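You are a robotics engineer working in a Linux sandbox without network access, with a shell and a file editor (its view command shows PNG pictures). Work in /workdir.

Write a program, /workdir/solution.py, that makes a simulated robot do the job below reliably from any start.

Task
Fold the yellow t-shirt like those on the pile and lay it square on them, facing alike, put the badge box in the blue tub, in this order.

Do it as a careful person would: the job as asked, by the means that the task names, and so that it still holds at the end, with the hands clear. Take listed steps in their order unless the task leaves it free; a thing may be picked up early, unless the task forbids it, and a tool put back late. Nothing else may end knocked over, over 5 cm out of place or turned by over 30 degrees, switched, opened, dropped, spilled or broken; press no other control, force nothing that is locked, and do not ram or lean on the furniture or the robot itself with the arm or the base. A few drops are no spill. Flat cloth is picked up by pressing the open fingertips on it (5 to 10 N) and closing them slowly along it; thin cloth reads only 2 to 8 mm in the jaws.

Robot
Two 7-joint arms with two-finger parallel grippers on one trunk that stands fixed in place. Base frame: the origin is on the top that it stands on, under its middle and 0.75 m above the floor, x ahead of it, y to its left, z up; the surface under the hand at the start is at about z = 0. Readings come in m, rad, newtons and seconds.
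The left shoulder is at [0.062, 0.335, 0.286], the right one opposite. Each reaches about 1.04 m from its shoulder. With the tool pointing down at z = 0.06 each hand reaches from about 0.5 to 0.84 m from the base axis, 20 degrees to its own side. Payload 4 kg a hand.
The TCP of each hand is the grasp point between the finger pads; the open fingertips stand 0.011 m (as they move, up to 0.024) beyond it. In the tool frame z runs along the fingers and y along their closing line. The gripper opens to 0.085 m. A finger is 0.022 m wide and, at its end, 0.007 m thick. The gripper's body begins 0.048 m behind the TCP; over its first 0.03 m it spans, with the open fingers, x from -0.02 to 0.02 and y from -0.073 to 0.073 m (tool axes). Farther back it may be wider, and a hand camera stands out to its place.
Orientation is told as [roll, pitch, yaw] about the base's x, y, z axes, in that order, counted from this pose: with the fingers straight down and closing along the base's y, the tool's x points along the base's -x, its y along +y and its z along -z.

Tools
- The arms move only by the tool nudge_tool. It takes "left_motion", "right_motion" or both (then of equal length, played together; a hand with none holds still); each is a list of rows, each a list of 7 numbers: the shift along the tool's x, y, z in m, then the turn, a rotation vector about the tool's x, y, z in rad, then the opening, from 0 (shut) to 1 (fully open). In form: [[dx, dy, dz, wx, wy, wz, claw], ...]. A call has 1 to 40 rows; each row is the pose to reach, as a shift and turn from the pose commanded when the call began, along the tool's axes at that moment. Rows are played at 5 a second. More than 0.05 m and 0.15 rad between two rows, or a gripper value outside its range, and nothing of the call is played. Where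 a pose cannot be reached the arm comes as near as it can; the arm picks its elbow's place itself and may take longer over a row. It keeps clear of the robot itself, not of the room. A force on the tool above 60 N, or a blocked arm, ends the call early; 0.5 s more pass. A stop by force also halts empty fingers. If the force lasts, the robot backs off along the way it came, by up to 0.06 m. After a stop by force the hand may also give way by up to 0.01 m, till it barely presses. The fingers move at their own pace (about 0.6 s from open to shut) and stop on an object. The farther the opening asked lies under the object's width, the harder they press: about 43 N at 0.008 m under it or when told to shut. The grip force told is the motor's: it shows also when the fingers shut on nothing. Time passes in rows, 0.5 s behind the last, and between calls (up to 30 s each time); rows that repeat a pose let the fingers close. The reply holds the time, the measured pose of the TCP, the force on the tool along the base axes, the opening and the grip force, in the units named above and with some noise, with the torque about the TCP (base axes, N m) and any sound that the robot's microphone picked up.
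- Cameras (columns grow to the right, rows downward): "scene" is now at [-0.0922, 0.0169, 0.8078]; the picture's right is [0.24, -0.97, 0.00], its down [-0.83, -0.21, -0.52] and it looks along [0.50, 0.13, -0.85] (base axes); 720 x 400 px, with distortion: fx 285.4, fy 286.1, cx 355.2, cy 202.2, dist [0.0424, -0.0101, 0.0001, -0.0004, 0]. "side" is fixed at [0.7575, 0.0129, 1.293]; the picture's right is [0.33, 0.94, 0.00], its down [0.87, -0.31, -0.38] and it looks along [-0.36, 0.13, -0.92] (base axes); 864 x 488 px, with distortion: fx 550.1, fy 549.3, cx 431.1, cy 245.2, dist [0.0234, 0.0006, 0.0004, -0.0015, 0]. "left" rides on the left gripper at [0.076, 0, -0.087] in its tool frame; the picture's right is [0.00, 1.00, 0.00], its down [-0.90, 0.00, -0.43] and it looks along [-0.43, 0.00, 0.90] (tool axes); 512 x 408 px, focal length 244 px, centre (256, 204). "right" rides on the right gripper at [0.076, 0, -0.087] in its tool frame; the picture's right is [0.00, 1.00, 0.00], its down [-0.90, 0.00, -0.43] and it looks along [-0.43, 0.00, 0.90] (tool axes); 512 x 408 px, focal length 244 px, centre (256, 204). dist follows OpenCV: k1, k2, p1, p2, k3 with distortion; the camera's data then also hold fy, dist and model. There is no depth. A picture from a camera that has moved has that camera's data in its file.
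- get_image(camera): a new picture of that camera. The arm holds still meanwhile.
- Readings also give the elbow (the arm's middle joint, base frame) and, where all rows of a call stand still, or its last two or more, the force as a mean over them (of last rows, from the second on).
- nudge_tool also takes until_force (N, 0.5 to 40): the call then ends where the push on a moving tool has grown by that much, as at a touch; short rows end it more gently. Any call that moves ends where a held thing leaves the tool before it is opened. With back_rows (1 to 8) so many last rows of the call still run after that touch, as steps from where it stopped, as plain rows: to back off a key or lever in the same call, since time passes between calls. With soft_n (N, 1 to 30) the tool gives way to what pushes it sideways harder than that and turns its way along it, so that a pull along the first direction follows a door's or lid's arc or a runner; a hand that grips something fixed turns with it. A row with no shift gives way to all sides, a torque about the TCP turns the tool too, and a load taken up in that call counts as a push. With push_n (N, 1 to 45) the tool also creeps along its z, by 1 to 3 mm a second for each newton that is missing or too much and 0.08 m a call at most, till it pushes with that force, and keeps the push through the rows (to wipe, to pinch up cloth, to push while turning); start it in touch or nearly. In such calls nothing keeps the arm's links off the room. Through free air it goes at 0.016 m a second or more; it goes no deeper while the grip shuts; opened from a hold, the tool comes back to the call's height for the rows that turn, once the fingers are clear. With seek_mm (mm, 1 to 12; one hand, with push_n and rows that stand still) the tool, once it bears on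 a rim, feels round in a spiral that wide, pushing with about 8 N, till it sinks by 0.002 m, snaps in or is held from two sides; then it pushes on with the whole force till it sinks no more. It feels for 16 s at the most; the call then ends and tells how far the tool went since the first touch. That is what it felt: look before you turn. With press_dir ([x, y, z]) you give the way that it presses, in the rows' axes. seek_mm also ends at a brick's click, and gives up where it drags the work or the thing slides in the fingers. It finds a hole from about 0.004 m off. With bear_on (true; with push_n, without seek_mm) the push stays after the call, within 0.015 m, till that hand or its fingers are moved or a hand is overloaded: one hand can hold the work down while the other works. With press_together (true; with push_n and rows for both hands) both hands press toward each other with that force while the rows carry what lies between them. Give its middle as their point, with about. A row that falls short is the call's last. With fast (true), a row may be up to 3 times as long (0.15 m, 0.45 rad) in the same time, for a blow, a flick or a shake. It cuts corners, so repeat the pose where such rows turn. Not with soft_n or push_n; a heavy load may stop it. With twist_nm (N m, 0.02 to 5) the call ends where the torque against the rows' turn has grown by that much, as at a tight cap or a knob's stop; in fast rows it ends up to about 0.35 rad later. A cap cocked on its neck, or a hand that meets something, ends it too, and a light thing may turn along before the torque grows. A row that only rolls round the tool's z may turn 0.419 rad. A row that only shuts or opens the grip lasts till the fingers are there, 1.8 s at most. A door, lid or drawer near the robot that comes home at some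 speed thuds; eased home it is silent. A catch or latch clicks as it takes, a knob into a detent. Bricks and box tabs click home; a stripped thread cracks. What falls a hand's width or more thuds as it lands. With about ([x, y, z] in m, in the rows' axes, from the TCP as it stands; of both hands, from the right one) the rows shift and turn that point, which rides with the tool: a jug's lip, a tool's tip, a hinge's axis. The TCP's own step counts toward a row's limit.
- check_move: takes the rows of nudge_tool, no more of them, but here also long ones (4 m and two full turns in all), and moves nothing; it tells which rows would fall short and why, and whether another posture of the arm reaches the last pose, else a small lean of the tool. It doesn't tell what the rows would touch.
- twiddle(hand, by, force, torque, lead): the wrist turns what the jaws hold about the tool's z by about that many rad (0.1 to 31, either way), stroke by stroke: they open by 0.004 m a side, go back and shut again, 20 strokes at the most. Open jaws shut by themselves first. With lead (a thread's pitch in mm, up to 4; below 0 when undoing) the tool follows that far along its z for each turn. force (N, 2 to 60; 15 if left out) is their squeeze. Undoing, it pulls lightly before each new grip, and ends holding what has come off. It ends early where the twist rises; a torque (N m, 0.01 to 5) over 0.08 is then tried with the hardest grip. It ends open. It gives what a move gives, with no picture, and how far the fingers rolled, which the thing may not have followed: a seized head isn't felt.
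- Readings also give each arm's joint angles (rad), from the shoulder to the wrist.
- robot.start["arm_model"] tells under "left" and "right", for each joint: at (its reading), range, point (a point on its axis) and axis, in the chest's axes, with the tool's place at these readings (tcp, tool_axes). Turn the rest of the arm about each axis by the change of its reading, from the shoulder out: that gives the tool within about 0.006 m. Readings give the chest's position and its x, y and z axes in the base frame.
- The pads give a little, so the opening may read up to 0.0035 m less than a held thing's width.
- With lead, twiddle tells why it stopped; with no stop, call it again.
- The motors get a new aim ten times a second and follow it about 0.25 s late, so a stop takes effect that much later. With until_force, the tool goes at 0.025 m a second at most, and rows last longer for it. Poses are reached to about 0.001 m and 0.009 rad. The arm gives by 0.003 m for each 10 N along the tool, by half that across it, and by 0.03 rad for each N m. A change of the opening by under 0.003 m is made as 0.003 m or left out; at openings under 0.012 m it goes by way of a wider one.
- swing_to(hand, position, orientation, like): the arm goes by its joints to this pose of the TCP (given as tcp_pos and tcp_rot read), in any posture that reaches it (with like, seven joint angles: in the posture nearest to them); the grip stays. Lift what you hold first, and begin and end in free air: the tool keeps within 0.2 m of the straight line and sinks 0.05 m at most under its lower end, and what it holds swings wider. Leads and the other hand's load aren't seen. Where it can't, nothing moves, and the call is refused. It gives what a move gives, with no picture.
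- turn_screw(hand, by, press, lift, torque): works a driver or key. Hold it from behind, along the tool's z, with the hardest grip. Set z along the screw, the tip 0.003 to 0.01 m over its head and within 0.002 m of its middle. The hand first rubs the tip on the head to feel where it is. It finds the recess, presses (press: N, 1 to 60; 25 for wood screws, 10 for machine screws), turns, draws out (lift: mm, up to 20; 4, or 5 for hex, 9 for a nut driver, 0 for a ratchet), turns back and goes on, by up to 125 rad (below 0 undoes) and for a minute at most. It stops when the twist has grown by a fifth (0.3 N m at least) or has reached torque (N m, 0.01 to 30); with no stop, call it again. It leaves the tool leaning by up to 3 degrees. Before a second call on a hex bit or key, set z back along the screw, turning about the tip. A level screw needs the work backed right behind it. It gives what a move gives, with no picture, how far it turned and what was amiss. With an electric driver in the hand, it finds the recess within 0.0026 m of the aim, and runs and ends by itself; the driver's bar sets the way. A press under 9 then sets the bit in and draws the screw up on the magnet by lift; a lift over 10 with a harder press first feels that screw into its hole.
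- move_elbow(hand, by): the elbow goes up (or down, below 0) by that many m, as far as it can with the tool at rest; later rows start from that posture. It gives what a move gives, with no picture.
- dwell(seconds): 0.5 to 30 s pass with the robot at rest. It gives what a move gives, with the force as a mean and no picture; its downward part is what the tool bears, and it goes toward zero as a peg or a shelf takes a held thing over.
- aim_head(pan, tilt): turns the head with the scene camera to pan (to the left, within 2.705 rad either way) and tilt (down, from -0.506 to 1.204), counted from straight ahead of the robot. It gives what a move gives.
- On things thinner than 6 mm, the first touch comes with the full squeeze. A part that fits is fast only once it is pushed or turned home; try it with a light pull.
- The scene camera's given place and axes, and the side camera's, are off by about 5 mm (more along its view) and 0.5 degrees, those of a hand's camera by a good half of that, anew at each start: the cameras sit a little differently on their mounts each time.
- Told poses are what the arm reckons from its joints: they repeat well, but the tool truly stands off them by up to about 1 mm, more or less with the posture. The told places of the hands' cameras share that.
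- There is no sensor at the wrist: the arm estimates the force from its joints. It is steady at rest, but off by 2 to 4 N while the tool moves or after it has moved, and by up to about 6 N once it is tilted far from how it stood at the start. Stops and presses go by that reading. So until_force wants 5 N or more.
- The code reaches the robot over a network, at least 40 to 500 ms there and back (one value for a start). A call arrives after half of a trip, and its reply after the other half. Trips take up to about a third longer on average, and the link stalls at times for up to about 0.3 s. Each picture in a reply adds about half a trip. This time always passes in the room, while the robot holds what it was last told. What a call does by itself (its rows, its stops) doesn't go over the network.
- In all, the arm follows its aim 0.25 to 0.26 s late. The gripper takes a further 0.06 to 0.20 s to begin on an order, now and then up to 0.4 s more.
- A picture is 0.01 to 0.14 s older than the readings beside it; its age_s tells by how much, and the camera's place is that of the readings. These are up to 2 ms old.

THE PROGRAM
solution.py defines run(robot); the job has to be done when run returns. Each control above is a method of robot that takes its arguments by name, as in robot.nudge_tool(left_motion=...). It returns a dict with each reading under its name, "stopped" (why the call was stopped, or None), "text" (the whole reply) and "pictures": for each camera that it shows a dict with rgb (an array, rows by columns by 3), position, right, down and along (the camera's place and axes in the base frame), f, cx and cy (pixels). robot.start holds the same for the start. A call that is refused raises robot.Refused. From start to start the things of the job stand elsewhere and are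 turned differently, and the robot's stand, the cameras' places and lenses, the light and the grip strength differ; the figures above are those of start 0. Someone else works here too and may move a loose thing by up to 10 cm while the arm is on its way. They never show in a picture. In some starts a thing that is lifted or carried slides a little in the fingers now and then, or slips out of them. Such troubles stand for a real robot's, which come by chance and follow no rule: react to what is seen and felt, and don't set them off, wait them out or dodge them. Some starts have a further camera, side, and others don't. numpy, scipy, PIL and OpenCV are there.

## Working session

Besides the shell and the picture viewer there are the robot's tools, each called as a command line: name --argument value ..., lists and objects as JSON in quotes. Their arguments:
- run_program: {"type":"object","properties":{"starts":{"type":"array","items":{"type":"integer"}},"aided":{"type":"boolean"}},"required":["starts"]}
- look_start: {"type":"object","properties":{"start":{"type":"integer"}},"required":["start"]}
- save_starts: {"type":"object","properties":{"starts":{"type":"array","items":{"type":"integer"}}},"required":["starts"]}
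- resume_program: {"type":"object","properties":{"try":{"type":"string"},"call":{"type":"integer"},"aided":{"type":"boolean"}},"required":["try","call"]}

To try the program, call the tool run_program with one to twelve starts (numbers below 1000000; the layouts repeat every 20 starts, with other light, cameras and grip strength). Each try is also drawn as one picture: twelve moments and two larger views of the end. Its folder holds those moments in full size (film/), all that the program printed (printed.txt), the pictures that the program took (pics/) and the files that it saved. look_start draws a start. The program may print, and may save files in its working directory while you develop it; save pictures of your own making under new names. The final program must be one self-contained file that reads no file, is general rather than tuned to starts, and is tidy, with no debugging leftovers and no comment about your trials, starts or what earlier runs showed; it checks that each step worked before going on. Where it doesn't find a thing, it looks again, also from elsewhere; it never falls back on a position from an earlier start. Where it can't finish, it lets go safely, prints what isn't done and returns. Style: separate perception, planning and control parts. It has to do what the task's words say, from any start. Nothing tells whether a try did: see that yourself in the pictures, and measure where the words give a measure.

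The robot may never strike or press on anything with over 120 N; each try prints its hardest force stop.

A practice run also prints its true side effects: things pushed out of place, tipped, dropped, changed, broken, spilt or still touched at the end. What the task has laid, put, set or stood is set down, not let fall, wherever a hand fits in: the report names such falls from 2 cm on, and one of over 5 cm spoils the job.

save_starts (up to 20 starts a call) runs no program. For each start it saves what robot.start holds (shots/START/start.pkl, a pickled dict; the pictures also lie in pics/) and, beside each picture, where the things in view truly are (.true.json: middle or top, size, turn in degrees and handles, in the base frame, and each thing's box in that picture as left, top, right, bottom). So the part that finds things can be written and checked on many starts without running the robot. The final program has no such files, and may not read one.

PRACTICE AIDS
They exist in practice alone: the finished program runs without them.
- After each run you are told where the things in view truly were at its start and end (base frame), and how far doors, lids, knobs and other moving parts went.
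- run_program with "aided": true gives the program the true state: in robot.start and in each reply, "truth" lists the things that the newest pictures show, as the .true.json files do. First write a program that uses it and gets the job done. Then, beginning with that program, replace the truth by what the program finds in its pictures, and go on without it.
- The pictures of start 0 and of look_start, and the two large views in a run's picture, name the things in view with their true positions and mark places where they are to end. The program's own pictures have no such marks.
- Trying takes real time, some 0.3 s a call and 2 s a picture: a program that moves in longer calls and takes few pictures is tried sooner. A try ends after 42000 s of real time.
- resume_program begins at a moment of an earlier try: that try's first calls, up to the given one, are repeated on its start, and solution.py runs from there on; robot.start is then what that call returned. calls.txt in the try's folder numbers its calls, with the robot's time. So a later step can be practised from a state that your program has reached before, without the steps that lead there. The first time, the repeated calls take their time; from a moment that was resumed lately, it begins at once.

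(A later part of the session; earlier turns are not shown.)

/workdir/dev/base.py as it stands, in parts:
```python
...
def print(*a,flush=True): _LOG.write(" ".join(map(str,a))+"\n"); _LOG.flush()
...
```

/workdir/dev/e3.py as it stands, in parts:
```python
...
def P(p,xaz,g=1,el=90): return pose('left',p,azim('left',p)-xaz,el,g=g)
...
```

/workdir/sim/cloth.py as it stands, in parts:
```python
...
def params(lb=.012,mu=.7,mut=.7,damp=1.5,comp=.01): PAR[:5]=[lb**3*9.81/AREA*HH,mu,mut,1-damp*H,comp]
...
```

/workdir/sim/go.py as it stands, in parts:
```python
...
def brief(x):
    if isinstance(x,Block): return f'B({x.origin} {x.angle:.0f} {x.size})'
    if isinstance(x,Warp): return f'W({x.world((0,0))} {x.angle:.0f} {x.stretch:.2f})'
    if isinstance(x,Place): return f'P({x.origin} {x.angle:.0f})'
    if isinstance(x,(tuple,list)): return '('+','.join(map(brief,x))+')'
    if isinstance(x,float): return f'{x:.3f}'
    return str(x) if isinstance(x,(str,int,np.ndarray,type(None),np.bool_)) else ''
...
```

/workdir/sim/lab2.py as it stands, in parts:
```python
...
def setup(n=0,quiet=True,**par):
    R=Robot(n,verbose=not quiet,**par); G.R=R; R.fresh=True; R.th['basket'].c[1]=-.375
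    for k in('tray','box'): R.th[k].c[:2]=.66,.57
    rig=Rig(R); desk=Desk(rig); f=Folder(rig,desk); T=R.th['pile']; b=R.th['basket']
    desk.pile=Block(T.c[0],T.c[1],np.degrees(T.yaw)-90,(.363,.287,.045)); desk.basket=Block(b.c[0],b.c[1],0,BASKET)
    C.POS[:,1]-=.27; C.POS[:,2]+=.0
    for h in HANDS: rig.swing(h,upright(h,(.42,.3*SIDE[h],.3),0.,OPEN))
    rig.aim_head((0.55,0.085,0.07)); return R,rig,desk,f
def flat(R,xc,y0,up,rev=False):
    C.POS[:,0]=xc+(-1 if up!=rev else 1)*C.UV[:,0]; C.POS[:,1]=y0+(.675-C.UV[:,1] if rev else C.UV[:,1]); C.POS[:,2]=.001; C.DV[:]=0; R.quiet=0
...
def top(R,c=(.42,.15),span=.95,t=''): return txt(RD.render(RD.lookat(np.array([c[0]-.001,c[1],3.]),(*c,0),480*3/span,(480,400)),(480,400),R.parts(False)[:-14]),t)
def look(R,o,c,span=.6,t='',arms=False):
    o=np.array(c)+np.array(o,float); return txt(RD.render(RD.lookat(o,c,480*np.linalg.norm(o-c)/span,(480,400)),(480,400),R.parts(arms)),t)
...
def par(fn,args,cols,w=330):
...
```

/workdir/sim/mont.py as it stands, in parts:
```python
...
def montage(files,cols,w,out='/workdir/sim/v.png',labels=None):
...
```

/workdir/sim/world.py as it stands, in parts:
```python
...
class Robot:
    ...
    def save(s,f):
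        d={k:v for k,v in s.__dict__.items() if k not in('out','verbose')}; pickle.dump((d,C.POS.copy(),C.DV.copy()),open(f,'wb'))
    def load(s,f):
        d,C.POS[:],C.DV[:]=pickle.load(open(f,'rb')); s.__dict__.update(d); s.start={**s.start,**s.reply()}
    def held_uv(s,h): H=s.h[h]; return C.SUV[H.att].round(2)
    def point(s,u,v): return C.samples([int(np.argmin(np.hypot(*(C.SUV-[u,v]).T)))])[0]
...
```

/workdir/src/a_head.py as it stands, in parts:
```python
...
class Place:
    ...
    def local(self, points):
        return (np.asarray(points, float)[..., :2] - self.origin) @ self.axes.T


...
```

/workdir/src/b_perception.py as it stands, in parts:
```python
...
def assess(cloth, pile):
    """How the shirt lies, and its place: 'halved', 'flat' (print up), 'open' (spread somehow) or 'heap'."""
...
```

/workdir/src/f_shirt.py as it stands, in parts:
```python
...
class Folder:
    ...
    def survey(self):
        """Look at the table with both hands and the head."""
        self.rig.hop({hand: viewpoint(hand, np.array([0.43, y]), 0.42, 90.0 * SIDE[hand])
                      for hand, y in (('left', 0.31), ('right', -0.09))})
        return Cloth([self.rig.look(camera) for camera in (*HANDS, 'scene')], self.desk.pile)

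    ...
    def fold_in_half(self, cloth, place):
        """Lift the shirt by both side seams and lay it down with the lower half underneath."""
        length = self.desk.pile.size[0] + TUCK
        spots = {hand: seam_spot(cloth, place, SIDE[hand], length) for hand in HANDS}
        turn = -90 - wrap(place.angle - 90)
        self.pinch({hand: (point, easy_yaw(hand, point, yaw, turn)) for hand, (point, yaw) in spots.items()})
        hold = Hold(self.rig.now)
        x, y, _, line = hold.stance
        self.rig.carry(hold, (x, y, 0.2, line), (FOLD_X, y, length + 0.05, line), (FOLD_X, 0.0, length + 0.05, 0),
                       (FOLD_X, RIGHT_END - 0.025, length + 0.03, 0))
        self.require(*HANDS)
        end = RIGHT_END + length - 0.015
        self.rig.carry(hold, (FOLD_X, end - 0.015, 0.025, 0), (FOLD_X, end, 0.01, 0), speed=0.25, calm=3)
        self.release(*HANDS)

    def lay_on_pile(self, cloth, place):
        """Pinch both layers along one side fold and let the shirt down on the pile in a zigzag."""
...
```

View /workdir/sim/v.png

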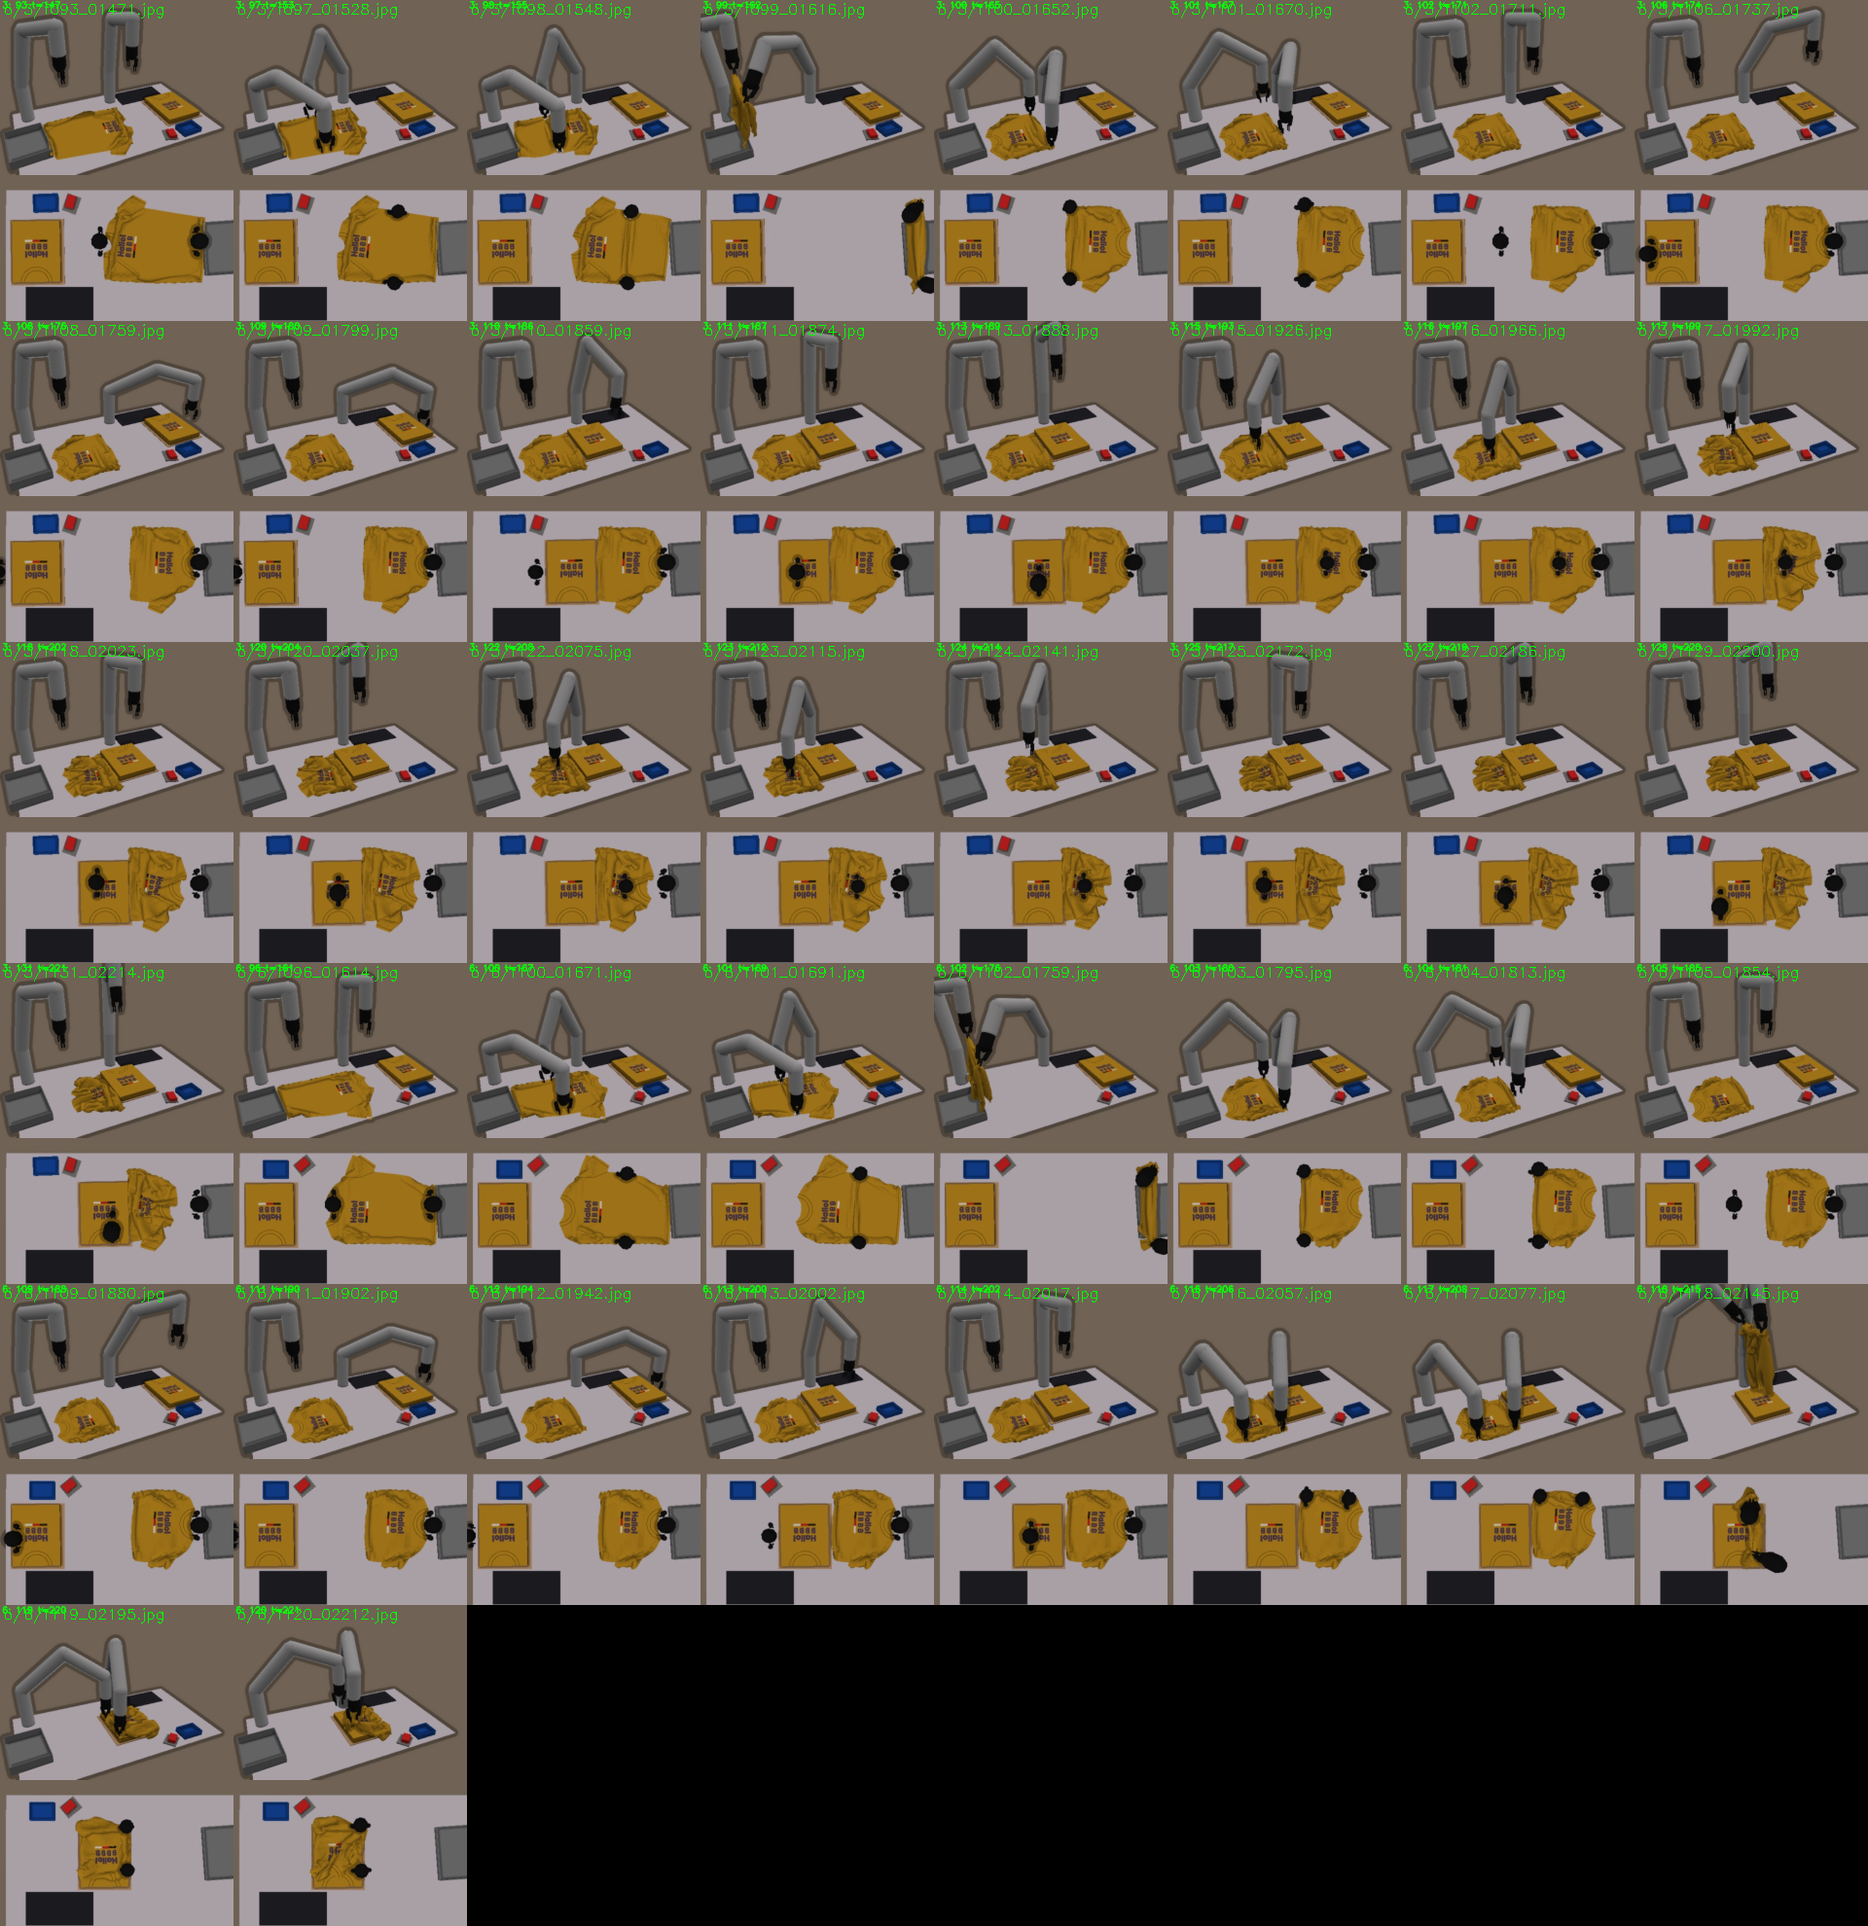

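```bash
cd /workdir/sim; cat > y2.py <<'E'
from lab2 import *
def go(lb,comp):
    R,rig,desk,f=setup(lb=lb,comp=comp); flat(R,.44,-.22,True); c=f.survey(); st,pl=assess(c,desk.pile)
    ims=[]; oc=rig.carry; n=[0]
    def carry(hold,*a,**k):
        oc(hold,*a,**k)
        if not n[0]: ims.append(look(R,(0,-2,.5),(.43,-.25,.22),.8,f'{lb} {comp}')); 
        else: ims.append(top(R,(.43,0),.75))
        n[0]+=1
    rig.carry=carry; f.fold_in_half(c,pl); rig.carry=oc; c=f.survey(); st,pl=assess(c,desk.pile); ims.append(top(R,(.43,0),.75,st))
    print(lb,comp,st,brief(pl),'hem v',[round(float((R.point(u,.675)-R.point(0,.03))[1]+.03),3) for u in(-.16,0,.16)],'len',round(C.POS[:,1].max()-R.point(.074,0)[1],3))
    R.save(f'/tmp/half{lb}.pkl'); pickle.dump(rig.now,open(f'/tmp/half{lb}.st','wb')); return ims
par(go,[(.01,.03),(.014,.03),(.018,.03),(.024,.03)],6,320)
E
time python y2.py
```

```text
0.01 0.03 halved W([ 0.439 -0.203] 0 0.94) hem v [0.132, 0.126, 0.124] len 0.369
0.018 0.03 halved W([ 0.441 -0.209] 1 0.96) hem v [0.114, 0.116, 0.115] len 0.383
0.014 0.03 halved W([ 0.436 -0.208] -1 0.98) hem v [0.116, 0.116, 0.114] len 0.378
0.024 0.03 halved W([ 0.439 -0.211] -0 0.92) hem v [0.119, 0.118, 0.115] len 0.389
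real	0m15.653s
user	0m28.714s
sys	0m0.367s
```

View /workdir/sim/v.png

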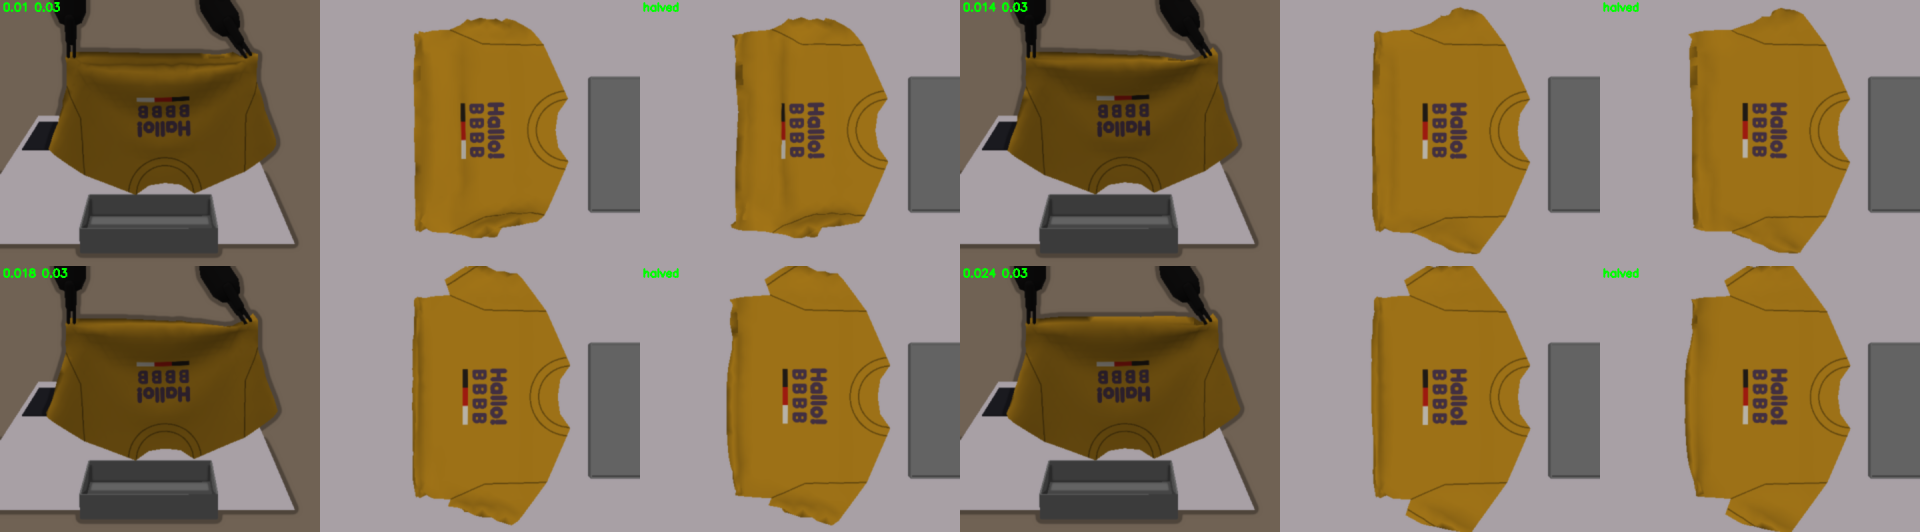

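```bash
cd /workdir; sed -i 's/length = self.desk.pile.size\[0\] + TUCK/length = self.desk.pile.size[0] + 0.003/' src/f_shirt.py; cd sim; python y2.py; cat >> lab2.py <<'E'
def resume(name,**par):
    R,rig,desk,f=setup(); R.load(name+'.pkl'); C.params(**{**R.par,**par}); rig.now=pickle.load(open(name+'.st','rb')); rig.state=R.start; return R,rig,desk,f
def slide(R,desk,y):
    d=y-R.th['pile'].c[1]
    for k in('pile','board'): R.th[k].c[1]+=d
    desk.pile.origin[1]=y; R.by=R.th['board'].c[1]
def final(R):
    T=R.th['pile']; L=T.local(C.POS[:,:3]); a=np.c_[-L[:,1],L[:,0]]; n=T.local(R.point(0,.03))
    return f'x{a[:,0].min()*1e3+181:.0f},{a[:,0].max()*1e3-181:.0f} y{a[:,1].min()*1e3+143:.0f},{a[:,1].max()*1e3-143:.0f} n{n[0]*1e3:.0f} h{C.POS[:,2].max()*1e3-45:.0f}'
E
cat > y3.py <<'E'
from lab2 import *
def go(lb):
    R,rig,desk,f=resume(f'/tmp/half{lb}'); c=f.survey(); st,pl=assess(c,desk.pile); slide(R,desk,.335); P=R.th['pile'].c
    ims=[]; oc=rig.carry; n=[0]
    def carry(hold,*a,**k):
        if not n[0]:
            print(lb,{h:R.held_uv(h)[::4].tolist() for h in HANDS}); oc(hold,*a,**k); ims.extend([look(R,(0,s*2,.3),(.38,.26,.33),.8,f'{lb}') for s in(1,-1)])
        else:
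            oc(hold,*a[:2],**k); ims.append(look(R,(2,0,.3),(.38,.33,.18),.6));oc(hold,*a[2:],**k); R.th['pile'].mat=9; ims.append(top(R,P[:2],.6,final(R)))
        n[0]+=1
    rig.carry=carry; f.lay_on_pile(c,pl); ims.append(top(R,P[:2],.6,final(R))); ims.append(look(R,(-1,-1.5,.7),P,.6)); return ims
par(go,[(.01,),(.014,),(.018,),(.024,)],6,320)
E
time python y3.py
```

```text
0.014 0.03 halved W([ 0.438 -0.215] 3 0.91) hem v [0.104, 0.097, 0.09] len 0.378
0.024 0.03 halved W([ 0.437 -0.214] 2 0.99) hem v [0.106, 0.098, 0.094] len 0.378
0.01 0.03 halved W([ 0.438 -0.213] -2 0.92) hem v [0.11, 0.099, 0.093] len 0.371
0.018 0.03 halved W([ 0.438 -0.213] 2 0.98) hem v [0.105, 0.097, 0.091] len 0.379
0.01 {'left': [[-0.22, 0.47], [-0.16, 0.45], [-0.15, 0.33], [-0.2, 0.45], [-0.19, 0.41], [-0.18, 0.4], [-0.17, 0.47]], 'right': [[-0.19, 0.09], [-0.18, 0.08], [-0.15, 0.08]]}
0.018 {'left': [[-0.2, 0.37], [-0.18, 0.43], [-0.13, 0.37], [-0.17, 0.39], [-0.16, 0.41], [-0.15, 0.37]], 'right': [[-0.19, 0.11], [-0.14, 0.11], [-0.17, 0.1], [-0.15, 0.67]]}
0.014 {'left': [[-0.19, 0.37], [-0.13, 0.43], [-0.18, 0.41], [-0.16, 0.41], [-0.15, 0.37]], 'right': [[-0.21, 0.11], [-0.15, 0.1], [-0.19, 0.11], [-0.18, 0.66], [-0.16, 0.11]]}
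0.024 {'left': [[-0.19, 0.37], [-0.13, 0.43], [-0.18, 0.37], [-0.17, 0.38], [-0.15, 0.41]], 'right': [[-0.19, 0.11], [-0.14, 0.11], [-0.17, 0.67]]}
real	0m18.416s
user	0m34.426s
sys	0m0.251s
```

View /workdir/sim/v.png

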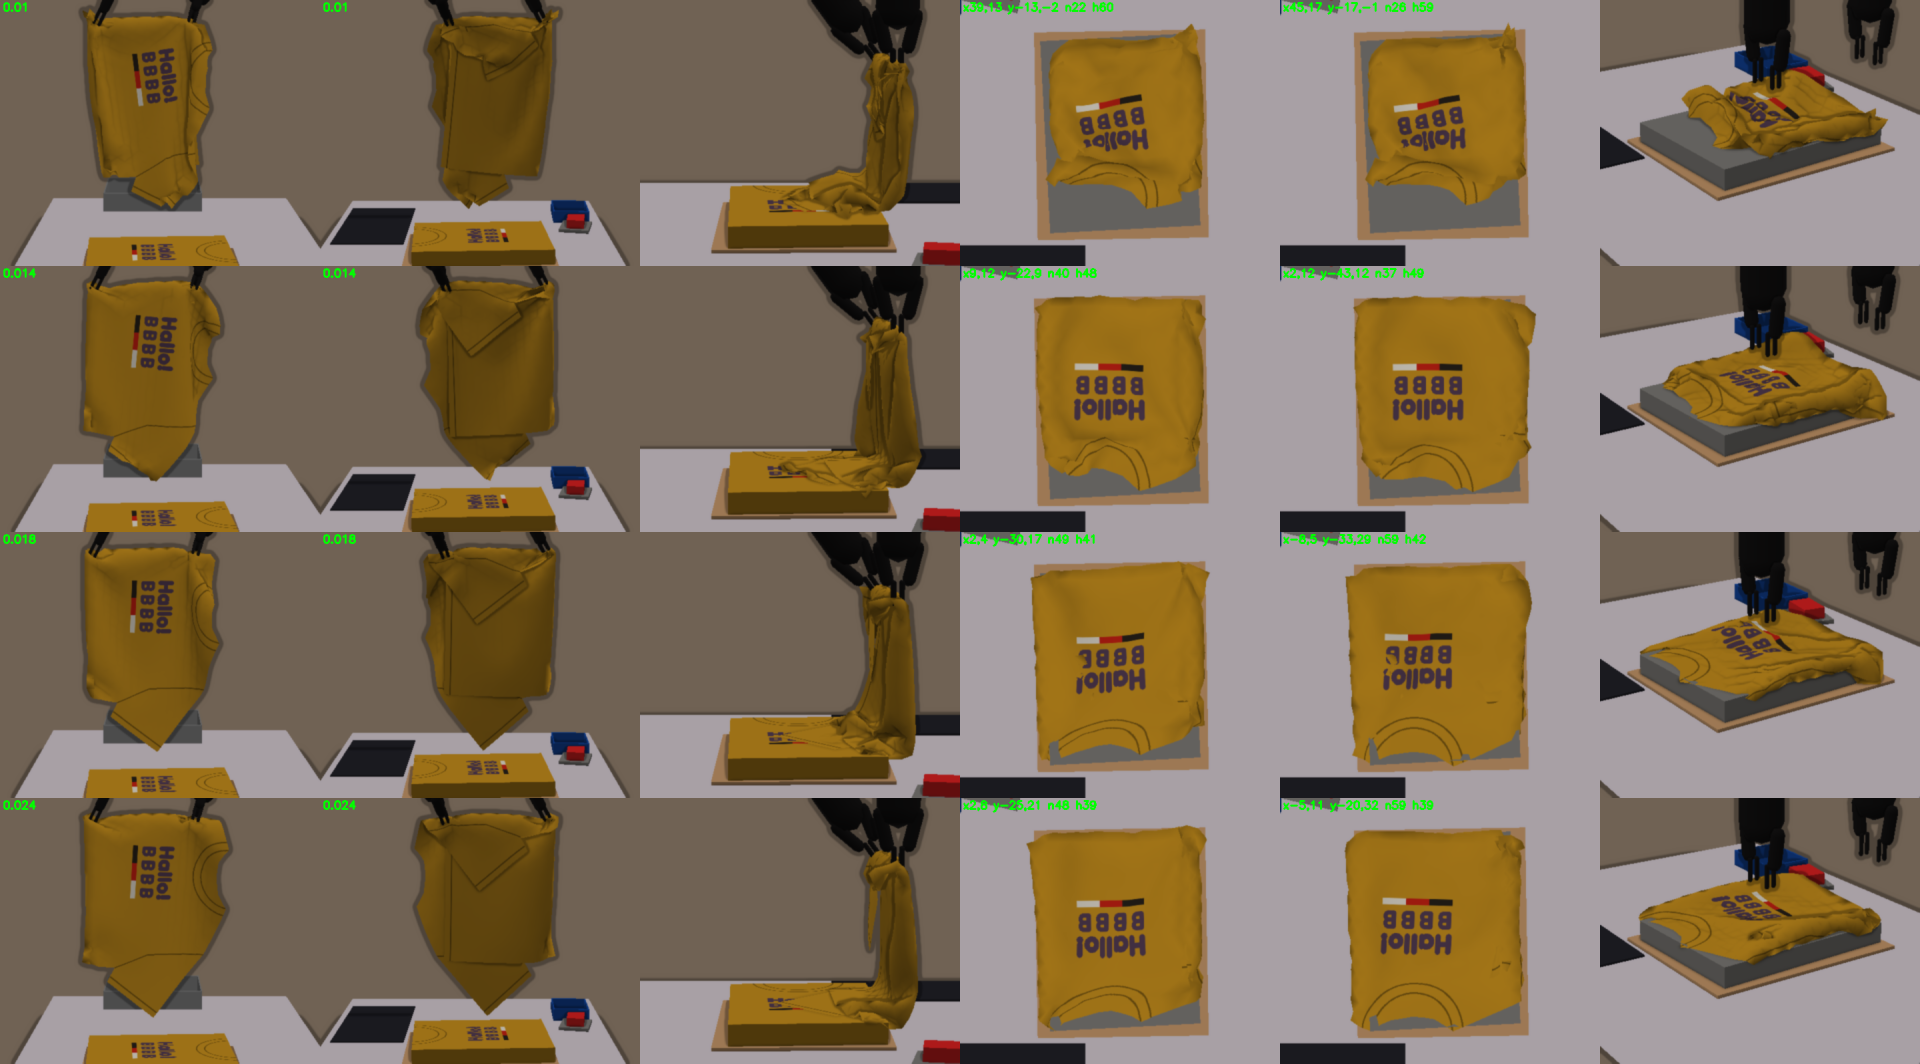

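```bash
cd /workdir/sim; python - <<'E'
import cv2,mont,numpy as np
r='../runs/004_start'
L=[('5/pics/048_scene',(180,0,600,300)),('11/pics/047_scene',(150,0,570,300)),('7/pics/049_scene',(150,0,570,300)),('9/pics/050_scene',(150,0,570,300)),('5/pics/051_scene',(150,50,570,350)),('11/pics/050_scene',(150,50,570,350)),('5/pics/052_side',(150,50,750,480)),('11/pics/051_side',(150,50,750,480)),('2/pics/037_side',(150,50,750,480))]
ims=[cv2.imread(r+f+'.png')[b[1]:b[3],b[0]:b[2]] for f,b in L]
mont.montage(ims,3,640,labels=[f for f,b in L])
E
```

```text
(no output)
```

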